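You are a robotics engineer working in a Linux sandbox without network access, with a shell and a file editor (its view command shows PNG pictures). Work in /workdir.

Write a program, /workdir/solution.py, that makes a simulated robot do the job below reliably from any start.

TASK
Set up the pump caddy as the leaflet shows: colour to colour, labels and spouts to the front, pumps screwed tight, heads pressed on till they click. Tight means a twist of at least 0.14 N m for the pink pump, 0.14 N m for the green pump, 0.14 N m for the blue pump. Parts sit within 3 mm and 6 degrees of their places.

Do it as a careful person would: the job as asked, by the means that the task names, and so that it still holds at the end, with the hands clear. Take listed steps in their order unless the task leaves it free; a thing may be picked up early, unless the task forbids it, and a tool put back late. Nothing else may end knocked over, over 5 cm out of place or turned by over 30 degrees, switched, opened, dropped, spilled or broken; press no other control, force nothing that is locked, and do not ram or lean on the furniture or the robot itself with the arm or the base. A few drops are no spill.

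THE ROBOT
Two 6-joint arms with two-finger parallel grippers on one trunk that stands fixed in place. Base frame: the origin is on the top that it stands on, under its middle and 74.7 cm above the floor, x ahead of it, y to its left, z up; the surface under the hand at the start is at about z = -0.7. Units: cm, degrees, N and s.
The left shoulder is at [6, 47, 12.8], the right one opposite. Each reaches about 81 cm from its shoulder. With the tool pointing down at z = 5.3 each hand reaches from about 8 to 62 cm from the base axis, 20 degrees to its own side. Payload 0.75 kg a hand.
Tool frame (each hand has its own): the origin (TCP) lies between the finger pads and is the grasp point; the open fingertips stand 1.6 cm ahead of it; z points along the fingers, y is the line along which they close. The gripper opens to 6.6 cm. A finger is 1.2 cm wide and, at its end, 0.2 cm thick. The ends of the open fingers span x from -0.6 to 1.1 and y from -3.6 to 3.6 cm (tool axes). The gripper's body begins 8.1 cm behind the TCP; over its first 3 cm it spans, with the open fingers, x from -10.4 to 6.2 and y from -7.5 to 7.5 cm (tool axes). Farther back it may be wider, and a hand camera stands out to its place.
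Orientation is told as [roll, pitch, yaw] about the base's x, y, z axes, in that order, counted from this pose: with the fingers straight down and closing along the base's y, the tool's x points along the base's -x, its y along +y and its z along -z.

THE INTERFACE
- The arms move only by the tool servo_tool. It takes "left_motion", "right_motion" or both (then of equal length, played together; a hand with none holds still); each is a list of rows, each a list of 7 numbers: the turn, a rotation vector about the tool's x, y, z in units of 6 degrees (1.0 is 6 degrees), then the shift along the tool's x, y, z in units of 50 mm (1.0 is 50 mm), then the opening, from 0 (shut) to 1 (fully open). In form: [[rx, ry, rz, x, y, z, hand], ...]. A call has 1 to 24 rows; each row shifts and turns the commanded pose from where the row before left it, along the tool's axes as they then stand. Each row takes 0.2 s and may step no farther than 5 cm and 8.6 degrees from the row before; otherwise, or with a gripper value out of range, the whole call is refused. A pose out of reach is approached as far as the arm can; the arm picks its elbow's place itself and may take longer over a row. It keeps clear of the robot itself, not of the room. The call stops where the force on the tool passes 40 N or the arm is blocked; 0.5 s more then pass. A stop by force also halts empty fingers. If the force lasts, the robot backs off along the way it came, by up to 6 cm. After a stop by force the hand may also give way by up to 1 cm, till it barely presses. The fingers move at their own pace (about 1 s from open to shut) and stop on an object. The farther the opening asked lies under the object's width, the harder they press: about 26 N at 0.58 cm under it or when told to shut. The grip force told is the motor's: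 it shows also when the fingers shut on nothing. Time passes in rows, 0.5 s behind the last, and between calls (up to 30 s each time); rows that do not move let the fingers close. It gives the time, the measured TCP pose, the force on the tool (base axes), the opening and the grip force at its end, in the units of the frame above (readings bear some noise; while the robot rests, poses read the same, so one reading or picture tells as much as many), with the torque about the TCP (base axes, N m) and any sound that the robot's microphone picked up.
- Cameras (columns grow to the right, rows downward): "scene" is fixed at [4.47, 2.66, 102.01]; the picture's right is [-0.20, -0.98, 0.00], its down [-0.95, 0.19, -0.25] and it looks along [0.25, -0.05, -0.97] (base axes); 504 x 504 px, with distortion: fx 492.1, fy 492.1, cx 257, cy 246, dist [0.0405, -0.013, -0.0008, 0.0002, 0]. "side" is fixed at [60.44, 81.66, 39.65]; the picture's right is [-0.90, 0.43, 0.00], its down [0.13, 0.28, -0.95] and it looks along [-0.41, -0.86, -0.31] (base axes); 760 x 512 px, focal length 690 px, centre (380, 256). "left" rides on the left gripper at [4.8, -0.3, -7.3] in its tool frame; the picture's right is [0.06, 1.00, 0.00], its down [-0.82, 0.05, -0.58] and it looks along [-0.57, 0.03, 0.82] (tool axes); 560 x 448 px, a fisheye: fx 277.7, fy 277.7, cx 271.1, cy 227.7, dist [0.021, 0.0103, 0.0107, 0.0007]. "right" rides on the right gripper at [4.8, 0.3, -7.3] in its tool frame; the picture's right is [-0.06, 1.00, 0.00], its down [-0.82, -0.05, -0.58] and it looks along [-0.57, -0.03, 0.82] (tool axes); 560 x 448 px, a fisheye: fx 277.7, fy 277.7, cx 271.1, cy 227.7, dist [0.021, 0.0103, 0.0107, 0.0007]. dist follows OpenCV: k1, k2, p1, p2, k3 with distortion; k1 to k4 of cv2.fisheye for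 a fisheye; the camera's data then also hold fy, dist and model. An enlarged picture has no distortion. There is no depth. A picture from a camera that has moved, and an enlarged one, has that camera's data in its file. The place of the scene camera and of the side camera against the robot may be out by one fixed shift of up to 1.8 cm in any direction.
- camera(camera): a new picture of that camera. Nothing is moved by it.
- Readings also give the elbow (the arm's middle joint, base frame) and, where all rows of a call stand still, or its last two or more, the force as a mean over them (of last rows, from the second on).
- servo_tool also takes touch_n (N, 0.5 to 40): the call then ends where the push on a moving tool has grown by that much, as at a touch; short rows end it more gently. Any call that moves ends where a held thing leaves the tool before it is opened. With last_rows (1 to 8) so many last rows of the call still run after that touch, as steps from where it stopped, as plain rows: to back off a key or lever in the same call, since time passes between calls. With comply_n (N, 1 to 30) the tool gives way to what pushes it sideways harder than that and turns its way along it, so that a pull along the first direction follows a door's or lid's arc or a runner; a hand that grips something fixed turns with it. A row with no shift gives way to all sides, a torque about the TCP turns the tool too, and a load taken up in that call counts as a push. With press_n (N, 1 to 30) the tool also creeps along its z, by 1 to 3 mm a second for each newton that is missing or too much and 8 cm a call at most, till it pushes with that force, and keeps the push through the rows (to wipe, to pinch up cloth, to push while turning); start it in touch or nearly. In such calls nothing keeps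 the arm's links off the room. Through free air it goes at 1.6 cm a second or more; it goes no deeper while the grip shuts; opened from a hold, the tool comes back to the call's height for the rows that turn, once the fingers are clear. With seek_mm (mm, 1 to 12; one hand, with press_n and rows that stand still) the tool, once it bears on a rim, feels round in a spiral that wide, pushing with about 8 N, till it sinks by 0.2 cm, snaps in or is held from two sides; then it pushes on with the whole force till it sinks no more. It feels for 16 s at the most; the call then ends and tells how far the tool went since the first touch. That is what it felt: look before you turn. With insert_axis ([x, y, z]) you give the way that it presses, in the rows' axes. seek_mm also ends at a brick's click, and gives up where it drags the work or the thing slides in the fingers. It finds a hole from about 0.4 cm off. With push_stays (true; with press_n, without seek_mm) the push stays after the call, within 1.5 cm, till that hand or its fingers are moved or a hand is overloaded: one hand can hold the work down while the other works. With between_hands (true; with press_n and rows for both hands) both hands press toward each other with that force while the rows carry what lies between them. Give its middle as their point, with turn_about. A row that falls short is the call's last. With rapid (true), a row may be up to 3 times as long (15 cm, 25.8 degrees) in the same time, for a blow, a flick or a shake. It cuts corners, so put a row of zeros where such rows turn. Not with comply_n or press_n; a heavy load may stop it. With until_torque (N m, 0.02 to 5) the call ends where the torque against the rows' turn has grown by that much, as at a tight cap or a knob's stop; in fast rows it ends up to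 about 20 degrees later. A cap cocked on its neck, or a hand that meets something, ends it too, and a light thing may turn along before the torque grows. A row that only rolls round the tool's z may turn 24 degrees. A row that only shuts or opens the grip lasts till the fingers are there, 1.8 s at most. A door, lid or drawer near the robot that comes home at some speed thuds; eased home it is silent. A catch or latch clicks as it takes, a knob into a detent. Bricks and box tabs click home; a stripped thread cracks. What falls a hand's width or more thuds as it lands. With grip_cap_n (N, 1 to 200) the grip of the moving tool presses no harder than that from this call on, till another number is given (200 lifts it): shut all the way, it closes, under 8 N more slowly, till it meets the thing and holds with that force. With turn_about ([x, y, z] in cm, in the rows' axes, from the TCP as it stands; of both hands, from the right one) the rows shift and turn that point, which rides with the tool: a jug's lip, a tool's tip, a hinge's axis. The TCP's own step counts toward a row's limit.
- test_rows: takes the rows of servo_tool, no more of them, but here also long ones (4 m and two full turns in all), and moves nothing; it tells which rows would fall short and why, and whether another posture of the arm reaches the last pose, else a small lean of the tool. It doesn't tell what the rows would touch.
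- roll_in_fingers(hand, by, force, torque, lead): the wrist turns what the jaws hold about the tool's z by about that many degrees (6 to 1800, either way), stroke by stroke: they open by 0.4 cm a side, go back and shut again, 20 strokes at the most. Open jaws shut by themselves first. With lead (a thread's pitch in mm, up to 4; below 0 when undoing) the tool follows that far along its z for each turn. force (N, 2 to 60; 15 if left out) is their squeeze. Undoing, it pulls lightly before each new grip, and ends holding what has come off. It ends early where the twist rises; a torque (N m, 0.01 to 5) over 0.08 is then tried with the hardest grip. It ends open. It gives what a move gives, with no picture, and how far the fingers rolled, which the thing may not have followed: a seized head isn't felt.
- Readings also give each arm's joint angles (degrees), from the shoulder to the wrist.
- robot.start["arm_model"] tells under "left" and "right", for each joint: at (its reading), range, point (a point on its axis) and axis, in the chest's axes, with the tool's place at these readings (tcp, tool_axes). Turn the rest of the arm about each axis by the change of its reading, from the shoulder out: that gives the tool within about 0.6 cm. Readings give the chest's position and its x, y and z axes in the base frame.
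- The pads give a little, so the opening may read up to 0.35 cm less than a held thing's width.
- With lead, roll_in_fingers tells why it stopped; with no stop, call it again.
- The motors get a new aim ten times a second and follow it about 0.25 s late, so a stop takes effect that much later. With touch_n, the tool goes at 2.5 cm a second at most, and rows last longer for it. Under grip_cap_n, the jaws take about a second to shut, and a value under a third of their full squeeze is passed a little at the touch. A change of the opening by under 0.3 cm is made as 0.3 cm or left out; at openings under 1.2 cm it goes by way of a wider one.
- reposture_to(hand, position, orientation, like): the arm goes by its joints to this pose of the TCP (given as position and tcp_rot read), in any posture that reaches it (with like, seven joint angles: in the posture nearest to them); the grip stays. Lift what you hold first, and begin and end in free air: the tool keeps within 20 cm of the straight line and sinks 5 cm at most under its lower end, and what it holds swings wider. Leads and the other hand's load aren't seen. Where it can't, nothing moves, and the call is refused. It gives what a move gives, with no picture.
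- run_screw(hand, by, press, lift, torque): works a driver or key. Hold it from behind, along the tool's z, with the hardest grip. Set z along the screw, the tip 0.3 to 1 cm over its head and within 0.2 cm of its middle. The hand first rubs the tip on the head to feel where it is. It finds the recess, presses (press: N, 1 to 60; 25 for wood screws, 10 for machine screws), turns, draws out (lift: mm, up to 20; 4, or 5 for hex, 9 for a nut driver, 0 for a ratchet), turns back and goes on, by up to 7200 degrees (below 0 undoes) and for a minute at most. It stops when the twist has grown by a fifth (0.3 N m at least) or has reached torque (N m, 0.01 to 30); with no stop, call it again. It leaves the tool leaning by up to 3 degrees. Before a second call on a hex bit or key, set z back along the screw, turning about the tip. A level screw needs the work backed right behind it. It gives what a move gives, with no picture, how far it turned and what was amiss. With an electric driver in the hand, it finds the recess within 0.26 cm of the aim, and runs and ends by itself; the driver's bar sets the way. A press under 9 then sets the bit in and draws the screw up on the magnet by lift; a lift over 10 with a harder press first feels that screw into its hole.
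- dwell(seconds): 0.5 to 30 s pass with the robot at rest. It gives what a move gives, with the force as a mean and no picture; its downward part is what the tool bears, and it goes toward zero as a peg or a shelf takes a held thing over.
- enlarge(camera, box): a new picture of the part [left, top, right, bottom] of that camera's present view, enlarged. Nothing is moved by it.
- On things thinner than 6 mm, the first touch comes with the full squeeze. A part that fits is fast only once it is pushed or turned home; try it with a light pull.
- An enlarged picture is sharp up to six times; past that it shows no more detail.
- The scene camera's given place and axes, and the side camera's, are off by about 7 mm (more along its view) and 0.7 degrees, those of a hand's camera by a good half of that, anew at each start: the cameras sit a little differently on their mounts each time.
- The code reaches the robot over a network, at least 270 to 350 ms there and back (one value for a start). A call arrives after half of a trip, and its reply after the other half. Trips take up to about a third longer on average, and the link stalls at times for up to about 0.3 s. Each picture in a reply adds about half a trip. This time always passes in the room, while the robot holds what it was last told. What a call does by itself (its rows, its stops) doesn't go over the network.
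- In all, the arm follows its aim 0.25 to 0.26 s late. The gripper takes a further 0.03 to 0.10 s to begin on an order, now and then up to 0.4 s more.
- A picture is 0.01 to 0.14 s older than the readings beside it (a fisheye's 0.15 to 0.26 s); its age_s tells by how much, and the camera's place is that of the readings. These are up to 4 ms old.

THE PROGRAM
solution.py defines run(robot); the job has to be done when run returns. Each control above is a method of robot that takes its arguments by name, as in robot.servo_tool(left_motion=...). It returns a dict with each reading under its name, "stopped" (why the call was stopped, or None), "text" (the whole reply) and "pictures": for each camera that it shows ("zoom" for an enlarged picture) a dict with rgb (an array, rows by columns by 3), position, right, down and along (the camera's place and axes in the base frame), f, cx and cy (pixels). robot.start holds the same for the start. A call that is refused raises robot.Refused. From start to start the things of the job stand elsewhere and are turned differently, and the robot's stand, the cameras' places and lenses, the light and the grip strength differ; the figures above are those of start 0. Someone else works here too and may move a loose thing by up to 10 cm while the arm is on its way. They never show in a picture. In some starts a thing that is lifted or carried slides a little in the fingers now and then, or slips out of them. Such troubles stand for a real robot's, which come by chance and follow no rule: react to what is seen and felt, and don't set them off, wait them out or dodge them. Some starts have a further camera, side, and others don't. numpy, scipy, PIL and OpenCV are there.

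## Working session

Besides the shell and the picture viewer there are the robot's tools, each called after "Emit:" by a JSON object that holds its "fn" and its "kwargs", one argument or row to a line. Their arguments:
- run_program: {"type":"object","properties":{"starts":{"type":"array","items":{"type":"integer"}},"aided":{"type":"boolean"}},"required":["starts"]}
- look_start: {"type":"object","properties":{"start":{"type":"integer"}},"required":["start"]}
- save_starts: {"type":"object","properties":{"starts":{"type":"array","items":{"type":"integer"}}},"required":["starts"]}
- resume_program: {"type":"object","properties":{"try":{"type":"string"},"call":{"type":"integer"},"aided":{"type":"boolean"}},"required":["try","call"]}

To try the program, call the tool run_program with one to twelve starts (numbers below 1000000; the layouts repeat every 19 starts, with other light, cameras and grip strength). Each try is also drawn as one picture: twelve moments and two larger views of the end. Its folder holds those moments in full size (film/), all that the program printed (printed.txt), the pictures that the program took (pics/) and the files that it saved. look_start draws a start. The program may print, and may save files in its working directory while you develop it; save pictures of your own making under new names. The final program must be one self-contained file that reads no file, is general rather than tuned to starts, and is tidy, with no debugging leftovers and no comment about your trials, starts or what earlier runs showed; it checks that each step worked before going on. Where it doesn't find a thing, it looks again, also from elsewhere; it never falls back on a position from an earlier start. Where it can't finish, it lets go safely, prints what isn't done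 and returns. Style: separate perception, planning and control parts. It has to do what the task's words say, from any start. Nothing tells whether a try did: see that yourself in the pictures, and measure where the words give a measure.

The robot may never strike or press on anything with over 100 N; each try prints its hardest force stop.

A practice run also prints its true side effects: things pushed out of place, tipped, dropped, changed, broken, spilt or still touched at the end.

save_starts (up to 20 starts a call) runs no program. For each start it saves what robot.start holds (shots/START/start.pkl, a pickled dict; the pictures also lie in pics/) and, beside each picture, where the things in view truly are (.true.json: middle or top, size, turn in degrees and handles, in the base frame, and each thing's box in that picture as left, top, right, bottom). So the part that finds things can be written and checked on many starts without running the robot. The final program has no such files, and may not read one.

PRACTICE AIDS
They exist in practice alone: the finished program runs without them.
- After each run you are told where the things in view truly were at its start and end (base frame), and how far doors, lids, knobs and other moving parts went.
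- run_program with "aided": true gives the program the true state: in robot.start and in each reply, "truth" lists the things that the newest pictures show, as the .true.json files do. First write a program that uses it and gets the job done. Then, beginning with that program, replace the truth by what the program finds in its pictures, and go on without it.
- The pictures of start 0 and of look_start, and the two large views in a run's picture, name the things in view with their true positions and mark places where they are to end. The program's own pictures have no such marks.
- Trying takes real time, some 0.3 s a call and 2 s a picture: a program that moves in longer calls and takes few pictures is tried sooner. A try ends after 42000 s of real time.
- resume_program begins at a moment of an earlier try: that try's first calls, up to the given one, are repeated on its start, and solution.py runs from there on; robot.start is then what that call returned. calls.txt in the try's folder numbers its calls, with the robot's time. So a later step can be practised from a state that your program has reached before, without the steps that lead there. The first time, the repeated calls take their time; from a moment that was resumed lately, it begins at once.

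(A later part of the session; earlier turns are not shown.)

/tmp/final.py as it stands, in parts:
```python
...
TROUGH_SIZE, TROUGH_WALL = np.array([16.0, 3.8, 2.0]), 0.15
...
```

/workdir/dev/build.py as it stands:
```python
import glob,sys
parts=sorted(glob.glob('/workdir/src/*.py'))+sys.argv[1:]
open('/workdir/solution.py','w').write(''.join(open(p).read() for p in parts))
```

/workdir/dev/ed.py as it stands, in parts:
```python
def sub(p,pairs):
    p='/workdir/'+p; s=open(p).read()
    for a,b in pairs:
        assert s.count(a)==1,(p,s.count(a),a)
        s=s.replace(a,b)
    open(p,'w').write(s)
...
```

```bash
cd /workdir && python3 dev/final.py /tmp/x.py && grep -n "for side, width, cost, xs" -B8 -A14 src/25_parts.py
```

```text
lines 2686 leftovers []
long [(594, 121)]
unused ['_']
 unused in turn_told_by {'points'}
 unused in steady {'place'}
 unused in shows_to {'others', 'eye'}
 unused in look_round {'eye'}
154-        """How far it is to be drawn straight up from this pose."""
155-        return 2.0 + (self.gates[0] if self.over_seat(place) else 0.0)
156-
157-
158-class Trough(Part):
159-    kind, period, turns, gates = "trough", math.pi, (0.0, math.pi), (CADDY_SIZE[2] - SLOT_FLOOR,)
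160-    grips = [Grip([x, side * (TROUGH_SIZE[1] - width) / 2, TROUGH_SIZE[2]], 0, lean, [0.3, 0, 1.0], width,
161-                  cost + abs(x + 2.5) / 5)
162:             for side, width, cost, xs in ((0, TROUGH_SIZE[1], 0.0, (-2.5, 0.0, 2.5)), (0, TROUGH_SIZE[1], 3.0, (-6, 6)),
163-                                           (1, TROUGH_WALL, 4.0, (-2.5,)), (-1, TROUGH_WALL, 4.0, (-2.5,)))
164-             for x in xs for lean in (0, -15, -30, -45, 15, 30)]
165-
166-    def __init__(self, caddy):
167-        super().__init__(None, trough_shape(), level_pose(0, SLOT_Y, SLOT_FLOOR), caddy)
168-
169-    def steady(self, place):
170-        return abs(place[2, :3]).max() > math.cos(16 * DEG)
171-
172-
173-class Bottle(Part):
174-    kind, period, ups, gates = "bottle", math.pi / 2, (Z, Y), (CADDY_SIZE[2] - POCKET_FLOOR,)
175-    flanks, mass, approach, seating_force = (X, Y, -X, -Y), 0.2, 6.5, 10.0
176-    grips = [Grip([0, 0, height], closing, lean, [0.2, 0, FINGERTIP - depth], BOTTLE_WIDTH, cost)
```

```bash
cd /workdir/dev && python3 - <<'E'
from ed import sub
sub('src/25_parts.py',[("""             for side, width, cost, xs in ((0, TROUGH_SIZE[1], 0.0, (-2.5, 0.0, 2.5)), (0, TROUGH_SIZE[1], 3.0, (-6, 6)),
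                                           (1, TROUGH_WALL""","""             for side, width, cost, xs in ((0, TROUGH_SIZE[1], 0.0, (-2.5, 0.0, 2.5)),
                                           (0, TROUGH_SIZE[1], 3.0, (-6.0, 6.0)),
                                           (1, TROUGH_WALL""")])
E
cd /workdir && python3 dev/final.py /tmp/x.py && python3 dev/build.py dev/rec.py && wc -l solution.py src/* && cat src/70_task.py | head -420
```

```text
lines 2687 leftovers []
long []
unused ['_']
 unused in turn_told_by {'points'}
 unused in steady {'place'}
 unused in shows_to {'eye', 'others'}
 unused in look_round {'eye'}
  2756 solution.py
    34 src/00_head.py
   173 src/10_geometry.py
   225 src/20_models.py
   356 src/25_parts.py
   291 src/30_vision.py
   161 src/32_search.py
    84 src/35_calib.py
   319 src/40_sight.py
   302 src/50_planning.py
   251 src/60_control.py
   518 src/70_task.py
  5470 total


# ======================================================================================
# The job: getting about and looking
# ======================================================================================

class Station:
    """The arms and the cameras at the work place."""

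    SEARCH_POINTS = ((0, 0), (18, 4), (-18, 4), (0, 14), (0, -13), (-34, 6), (33, 4), (20, -12), (-20, -12))

    def __init__(self, robot):
        self.robot = robot
        self.arms = [Arm(robot, side) for side in SIDES]
        self.scene = SceneCamera(robot)
        self.world, self.eyes = None, {}

    def go(self, arm, goal, margin=2.0):
        """Brings an arm to a posture, with the other arm out of the way."""
        if goal is None:
            raise Trouble(f"the {arm.side} arm cannot reach there")
        for other in self.arms:
            if other is not arm and goal is not PARKED:
                self.park(other)
        route = plan_route(arm, self.world, goal, margin)
        if route is None:
            raise Trouble(f"the {arm.side} arm has no free way")
        arm.travel(route)
        arm.correction = np.eye(4)

    def park(self, *arms):
        for arm in arms:
            if not is_parked(arm):
                self.go(arm, PARKED)
                arm.forget_aim()  # a stop of the other arm changes this one's aim too

    def survey(self):
        self.park(*self.arms)
        self.scene.survey()

    def prepare(self):
        for arm in self.arms:
            arm.travel([PARKED])
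        self.world = self.scene.find_caddy() or self.scene.find_caddy()
        if self.world is None:
            raise Trouble("the caddy is not to be seen")
        self.scene.survey()
        for arm in self.arms:
            arm.calibration = Calibration(arm.kinematics, self.world.base, arm.told_mount)
            self.eyes[arm] = HandCamera(self.robot, arm, self.world)
            self.calibrate(arm)
            self.world.base = arm.calibration.base
        self.survey()

    def calibrate(self, arm):
        """Looks at the caddy from postures as unlike as may be, to learn how the arm's readings err."""
        eye, used, good = self.eyes[arm], [], 0
        while good < 6 and len(used) < 10:
            first = good == 0
            slopes, distance, margin = ((15, 30), 27, 3.9) if first else ((10, 28, 45, 60), 21, 2.5)
            views = plan_views([arm], self.world, CADDY_SIZE * Z, slopes, distance, margin)
            if not views:
                break
            view = max(views, key=lambda v: min([np.linalg.norm(v.posture - q) for q in used] + [90]) - 30 * v.cost)
            used.append(view.posture)
            self.go(arm, view.posture, margin - 0.4)
            picture = eye.shoot()
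            if not arm.calibration.mount_sightings:
                eye.fix_mount()
            if eye.first_fix() if first else eye.fix_hand():
                good += 1
                eye.white = picture.white if eye.white is None else eye.white
        log("calib", arm.calibration.values[:12], arm.calibration.values[12:18], arm.calibration.values[18:])
        if good < 2:
            raise Trouble(f"the {arm.side} hand's camera does not make out the caddy")

    def look(self, arm):
        if arm.held and not arm.grips_load:
            raise Trouble(f"the {arm.held.name} has slipped from the fingers")
        self.eyes[arm].look()
        return self.eyes[arm]

    def look_round(self, target, slopes, distance, count, gain=lambda eye: 1.0):
        """Looks at a point from one place after another. Yields the camera that has looked."""
        taken = []
        while len(taken) < count:
            view = best_view(plan_views(self.arms, self.world, target, slopes, distance), gain, taken)
            if view is None:
                return
            taken.append(view)
            view.arm.opening = FULL_OPENING
            self.go(view.arm, view.posture)
            yield self.look(view.arm)

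    def examine(self, part):
        """Looks at a part from close by until two views agree on how it lies. If none do, it is lost."""
        for eye in self.look_round(part.last_seen, (15, 35), 21, 3):
            found = eye.search(part)
            log("examine", part.name, None if found is None else (found[:3, 3], found[2, :3]))
            if found is not None:
                agreed = abs(apply(found, part.shape.vertices) - apply(part.pose, part.shape.vertices)).max() < 0.9
                if not agreed:
                    part.lose()
                part.note(found)
                if isinstance(part, Bottle):
                    eye.read_label(part)
                if agreed:
                    return
        part.lose()

    def search(self, part):
        """Finds a part with the hand cameras: where it is thought to be, near its last place, all over the work top."""
        if part.seated:
            self.inspect([part])
        elif part.pose is not None:
            self.examine(part)
        points = sorted(self.SEARCH_POINTS, key=lambda point: np.linalg.norm(point - part.last_seen[:2]))
        for point, count in [(part.last_seen[:2], 3)] + [(point, 1) for point in points]:
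            for eye in self.look_round(np.r_[point, 4], (20, 45), 23, count) if part.pose is None else ():
                found = eye.search(part)
                if found is not None:
                    part.note(found)
                    self.examine(part)
                if part.pose is not None:
                    break
        if part.pose is None:
            raise Trouble(f"the {part.name} is not to be found")

    def take_stock(self, part):
        """After a mishap with a part: looks whether the other things have stayed in their places, and finds it."""
        self.survey()
        others = [other for other in self.world.parts
                  if other.seated and other.host is self.world.caddy and other is not part]
        if others:
            self.inspect(others)
        if part.host_in_place:
            self.search(part)

    def find_label(self, bottle):
        """Looks at the sides of a standing bottle until it is known which one bears the label."""
        for eye in self.look_round(apply(bottle.pose, LABEL_HEIGHT * Z), (40, 52, 64), 20, 5,
                                   lambda point: bottle.shows_to(point, self.world.things(bottle))):
            eye.sight(bottle, bottle.pose)
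            eye.read_label(bottle)
            if bottle.label_known:
                return

    def inspect(self, parts):
        """Looks at parts in the caddy; at those that do not show well or do not seem right, from elsewhere too."""
        doubted, unseen = list(parts), set(parts)

        def shown(part, point):
            return part.shows_to(point, self.world.things(part))

        middle = np.mean([part.last_seen for part in parts], axis=0)
        for eye in self.look_round(middle, (28, 45), 22, 3, lambda point: sum(shown(part, point) for part in doubted)):
            for part in list(doubted):
                found = eye.locate(part, part.pose, 0.15, 1.5)
                if found is not None:
                    part.note(found)
                    unseen.discard(part)
                    if isinstance(part, Bottle):
                        eye.read_label(part)
                    if part.done and shown(part, eye.picture.pose[:3, 3]) > 0.5:
                        doubted.remove(part)
                log("inspect", part.name, found is not None, part.done, part in doubted, None if found is None else (found[:3, 3], "%.1f" % (yaw_of(found) / DEG)))
            if not doubted:
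                break
        for part in unseen:
            part.lose()


# ======================================================================================
# The job: handling the parts
# ======================================================================================

class Fitter:
    """Takes the parts to their seats and fastens them there."""

    NUDGES = 0.15 * np.array([[0, 0, 0], [0, 0, 0], X, -X, Y, -Y])  # where to aim, try by try, at an opening
    WOUND_BACK, WOUND_ON, WRIST_END = -150.0, 138.0, 164.0  # the wrist's roll in screwing, degrees
    SHAKE = 14.0  # degrees by which the open hand rolls to and fro to come free of a part
    TWIST_RISE = 0.09  # N m
    TWIST_FREE, TWIST_TIGHT, TWIST_FULL = 0.12, 0.2, 0.25  # N m as read, with about 0.05 of the wrist's own friction
    CLICK_FORCES = (14, 18, 22, 26, 30, 35)  # N

    def __init__(self, station):
        self.station, self.arms, self.world = station, station.arms, station.world
        self.tried = collections.defaultdict(collections.Counter)  # for each part, how often each arm and grip was used
        self.setbacks = collections.Counter()  # how often each thing has gone wrong with each part

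    # ---- taking and leaving

    def close_in(self, arm, part, grip, place):
        """Brings the open fingers round a resting part, looking on the way. Gives the part's pose."""
        arm.opening = opening_for(part, grip)
        self.station.go(arm, arm.solve(stand_off(arm, place @ grip.tool, part.approach)))
        place = self.station.look(arm).sight(part, place)
        arm.move(stand_off(arm, place @ grip.tool, part.approach - 1.5))
        place = self.station.look(arm).sight(part, place)
        lag = arm.push(backed(place @ grip.tool, 0.9))
        if lag > 0.7 or arm.push(place @ grip.tool) > max(0.45, lag + 0.3):
            raise Trouble(f"the fingers met something on their way to the {part.name}")
        arm.settle(place @ grip.tool, shift=0.1, turn=1.0 * DEG, tries=3)
        return place

    def shut(self, arm, part, grip):
        arm.grip = grip
        arm.set_opening(0.0)
        log("gripped", part.name, arm.width, arm.reply[arm.side + "_grip_force"])
        if not arm.grips_load:
            raise Trouble(f"the fingers did not close on the {part.name}")

    def came_along(self, arm, part, tool):
        """Looks whether a part has moved with the hand since the tool was in that pose."""
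        eye = self.station.look(arm)
        along = arm.tool @ inverse(tool) @ part.pose
        found = eye.locate(part, along)
        log("along?", part.name, None if found is None else (found - along)[:3, 3])
        return found is not None and np.linalg.norm((found - along)[:3, 3]) < 0.7

    def lift_off(self, arm, height):
        """Lifts the load, unless it lifts its bottle too. Tells whether it came free."""
        part, tool = arm.held, arm.tool
        if isinstance(part.host, Part) and part.over_seat(arm.load):
            arm.move(shifted(tool, 1.6 * Z))
            if self.came_along(arm, part.hosts[-2], tool):
                arm.push(tool)
                part.caught = True
                return False
        arm.move(shifted(tool, Z * height))
        return True

    def take(self, part, leg):
        arm = leg.arm
        place = self.close_in(arm, part, leg.grip, leg.start)
        self.shut(arm, part, leg.grip)
        tool = arm.tool
        arm.held, arm.hold, part.seated = part, inverse(tool) @ place, False
        self.station.look(arm)
        if not self.lift_off(arm, part.lift(place)):
            raise Trouble(f"the {part.name} holds on to its bottle")
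        if leg.grip.pinch and not self.came_along(arm, part, tool):
            raise Trouble(f"the {part.name} has not come with the fingers")

    def draw_back(self, arm, part):
        """Draws the open hand back from a part, and makes sure that the part does not come along on a finger."""
        tool = arm.tool
        clear = stand_off(arm, tool, part.approach)
        for shake in (part.clings, True, True):
            for way in (1, -1) if shake else ():
                arm.roll(way * math.copysign(self.SHAKE, self.WOUND_ON - arm.solve(tool) @ arm.kinematics.roll))
            arm.move(blend(tool, clear, 1.6 / part.approach))
            if not self.came_along(arm, part, tool):
                break
            log("CLINGS", part.name)
            arm.push(tool)
        arm.move(clear)

    def let_go(self, arm):
        """Opens the fingers, draws back and looks how the part has come to rest."""
        part = arm.held
        arm.relax()
        part.pose, arm.held = arm.load, None
        arm.set_opening(opening_for(part, arm.grip))
        self.draw_back(arm, part)
        self.station.look(arm).sight(part, part.pose)

    @staticmethod
    def over(arm, end, height):
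        """The tool's pose that holds the load so high over a pose."""
        return shifted(end, Z * height) @ inverse(arm.hold)

    def hover(self, arm, end, height, leading=0.0):
        """Holds the load right over its goal, most exactly at the height `leading` on its axis."""
        target = self.over(arm, end, height)
        arm.move(target)
        reach = np.linalg.norm(arm.held.shape.vertices[:, :2], axis=1).max()
        arm.settle(target, apply(arm.hold, Z * leading), turn=np.array([0.7 * DEG, 0.7 * DEG, 0.04 / reach]))

    def set_down(self, arm, end):
        """Leaves the load in a resting pose."""
        lift = arm.held.lift(end)
        self.station.go(arm, arm.solve(self.over(arm, end, lift + 0.8)))
        self.station.look(arm)
        self.hover(arm, end, lift - 0.8)
        for height in (0.5, 0.0, -0.4, -0.8):
            if arm.push(self.over(arm, end, height)) > 0.25 + max(height, 0):
                break
        self.let_go(arm)

    # ---- putting in

    @staticmethod
    def bear_down(arm, target, force, point):
        """Presses the load down and listens for a head's click. Tells why the arm stopped, if it did."""
        stopped = arm.press(target, force, point)
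        if arm.clicked and isinstance(arm.held, Head):
            arm.held.fastened = arm.held.caught = True
        return stopped

    def sink(self, arm, end, height):
        """Lowers the load to a height over its goal, pressing if it sticks. Tells whether it got there."""
        target = self.over(arm, end, height)
        arm.push(target)
        for share in (0.4, 1.0):
            if arm.tool[2, 3] - target[2, 3] > 0.15 + 0.15 * share:
                self.bear_down(arm, target, share * arm.held.seating_force, apply(arm.hold, arm.held.middle))
        log("sunk to", arm.load[:3, 3] - end[:3, 3], "of %.2f" % height)
        return arm.held.caught or arm.tool[2, 3] - target[2, 3] < 0.33

    def enter(self, arm, end, gate):
        """Brings the load into the opening that it meets at this height. Gives the pose of the seat as found."""
        part = arm.held
        leading = part.shape.vertices[:, 2].min() + part.gates[0] - gate
        for tries, nudge in enumerate(self.NUDGES):
            if tries and not self.lift_off(arm, 1.0):
                return end
            goal = shifted(end, nudge)
            arm.move(self.over(arm, goal, gate + 1.0))
            self.station.look(arm)
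            self.hover(arm, goal, gate + 0.35, leading)
            if self.sink(arm, goal, gate - part.lead_in):
                return goal
        raise Trouble(f"the {part.name} does not go in")

    def insert(self, arm, end):
        """Puts the load in its seat."""
        part = arm.held
        turn, above = inverse(part.seat) @ end, self.over(arm, end, part.lift(end))
        if isinstance(part, Head):  # from right above, it would hide the stem
            above = shifted(above, 4 * above[:3, 1] * np.sign(above[:3, 1] @ (arm.shoulder - above[:3, 3])))
        self.station.go(arm, arm.solve(above))
        eye = self.station.look(arm)
        if eye.misses_caddy:
            raise Trouble("the caddy is not where it was")
        if isinstance(part.host, Part):
            found = eye.locate(part.host, part.host.pose, 0.1, 1.0)
            if found is not None:
                offset = np.clip((found - part.host.pose)[:3, 3], -0.2, 0.2)
                part.host.pose = shifted(part.host.pose, offset * [1, 1, 0])
        end = part.seat @ turn
        for gate in part.gates:
            goal = self.enter(arm, end, gate)
        if isinstance(part, Head) and not arm.grip.lean:  # leaning, the wrist is too soft to press straight
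            self.click(arm, goal)
        else:
            self.sink(arm, goal, part.proud - 0.1)
        self.let_go(arm)
        log("inserted", part.name, part.seated, part.fastened, part.pose[:3, 3])
        if not part.seated:
            raise Trouble(f"the {part.name} does not sit right")

    # ---- fastening

    def click(self, arm, end):
        """Presses the held head ever harder until it is heard to click."""
        home = self.over(arm, end, 0.0)
        for force in self.CLICK_FORCES:
            too_deep = arm.tool[2, 3] < home[2, 3] - 0.45
            if arm.held.fastened or too_deep or self.bear_down(arm, home, force, arm.hold[:3, 3]):
                return

    def press_on(self, head):
        """Grips a head on its stem from above, turns its spout to the front and presses it home."""
        arm, grip = plan_on_seat(self.arms, self.world, head, head.pressing_grips)
        place = self.close_in(arm, head, grip, head.pose)
        self.shut(arm, head, grip)
        arm.held, arm.hold = head, inverse(arm.tool) @ place
        arm.push(self.over(arm, head.seat, head.height_over_seat))
        self.click(arm, head.seat)
        self.let_go(arm)
        head.fastened = head.caught = head.fastened or head.seated and head.height_over_seat < 0.12

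    def stroke(self, arm, snug):
        """Turns the gripped collar on until it is tight or the wrist is at its end. Gives the greatest twist."""
        if not snug:
            arm.press(arm.tool, 2.5, np.zeros(3))
            stopped = arm.roll(self.WOUND_ON - arm.rolled, 12.0, until_torque=self.TWIST_RISE)
            log("stroke to %.0f twist %.2f" % (arm.rolled, arm.twist), arm.tool[:3, 3], arm.reply[arm.side + "_contact_force"], arm.width)
            if not stopped and arm.twist < self.TWIST_FREE:
                return arm.twist
        start, width, twists = arm.tool[:3, 3], arm.width, [0.0]
        while len(twists) < 12 and max(twists) < self.TWIST_FULL and arm.rolled < self.WRIST_END:
            arm.roll(4.0)
            twists.append(arm.twist)
            log("  slice %.0f twist %.2f" % (arm.rolled, arm.twist), arm.tool[:3, 3] - start, arm.reply[arm.side + "_contact_force"], arm.width)
            slipping = np.linalg.norm(arm.tool[:3, 3] - start) > 0.25 or arm.width < width - 0.06
            if slipping or len(twists) > 4 and max(twists) < self.TWIST_FREE:
                break
        return max(twists)

    def tighten(self, pump):
        """Screws a pump down until it holds the twist in two grips running and its collar is at the shoulder."""
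        arm, grip = plan_on_seat(self.arms, self.world, pump, pump.twisting_grips, self.WOUND_BACK)
        place = self.close_in(arm, pump, grip, pump.pose)
        yaw, held_twist = yaw_of(place), False
        for _ in range(12):
            begin = arm.rolled
            self.shut(arm, pump, grip)
            pump.twist = self.stroke(arm, held_twist)
            tight, turned = pump.twist >= self.TWIST_TIGHT, arm.rolled - begin
            arm.relax()
            arm.set_opening(opening_for(pump, grip))
            arm.roll(-turned)
            arm.reposture(arm.q)
            place = level_pose(*self.station.look(arm).sight(pump, place)[:3, 3], yaw)
            log("STROKE turned %.0f tight %s height %.2f" % (turned, tight, pump.height_over_seat), place[:3, 3], truth_of(pump))
            pump.caught = pump.height_over_seat < pump.proud + 0.2
            pump.fastened = tight and held_twist and turned < 40 and pump.height_over_seat < 0.3
            if pump.fastened or not pump.seated:
                break
            held_twist = tight
            arm.settle(place @ grip.tool, shift=0.08, turn=np.array([0.7, 0.7, 5]) * DEG, tries=4)
        self.draw_back(arm, pump)

    # ---- one part from where it lies to done

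    def advance(self, part):
        """Does the next thing that the part needs."""
```

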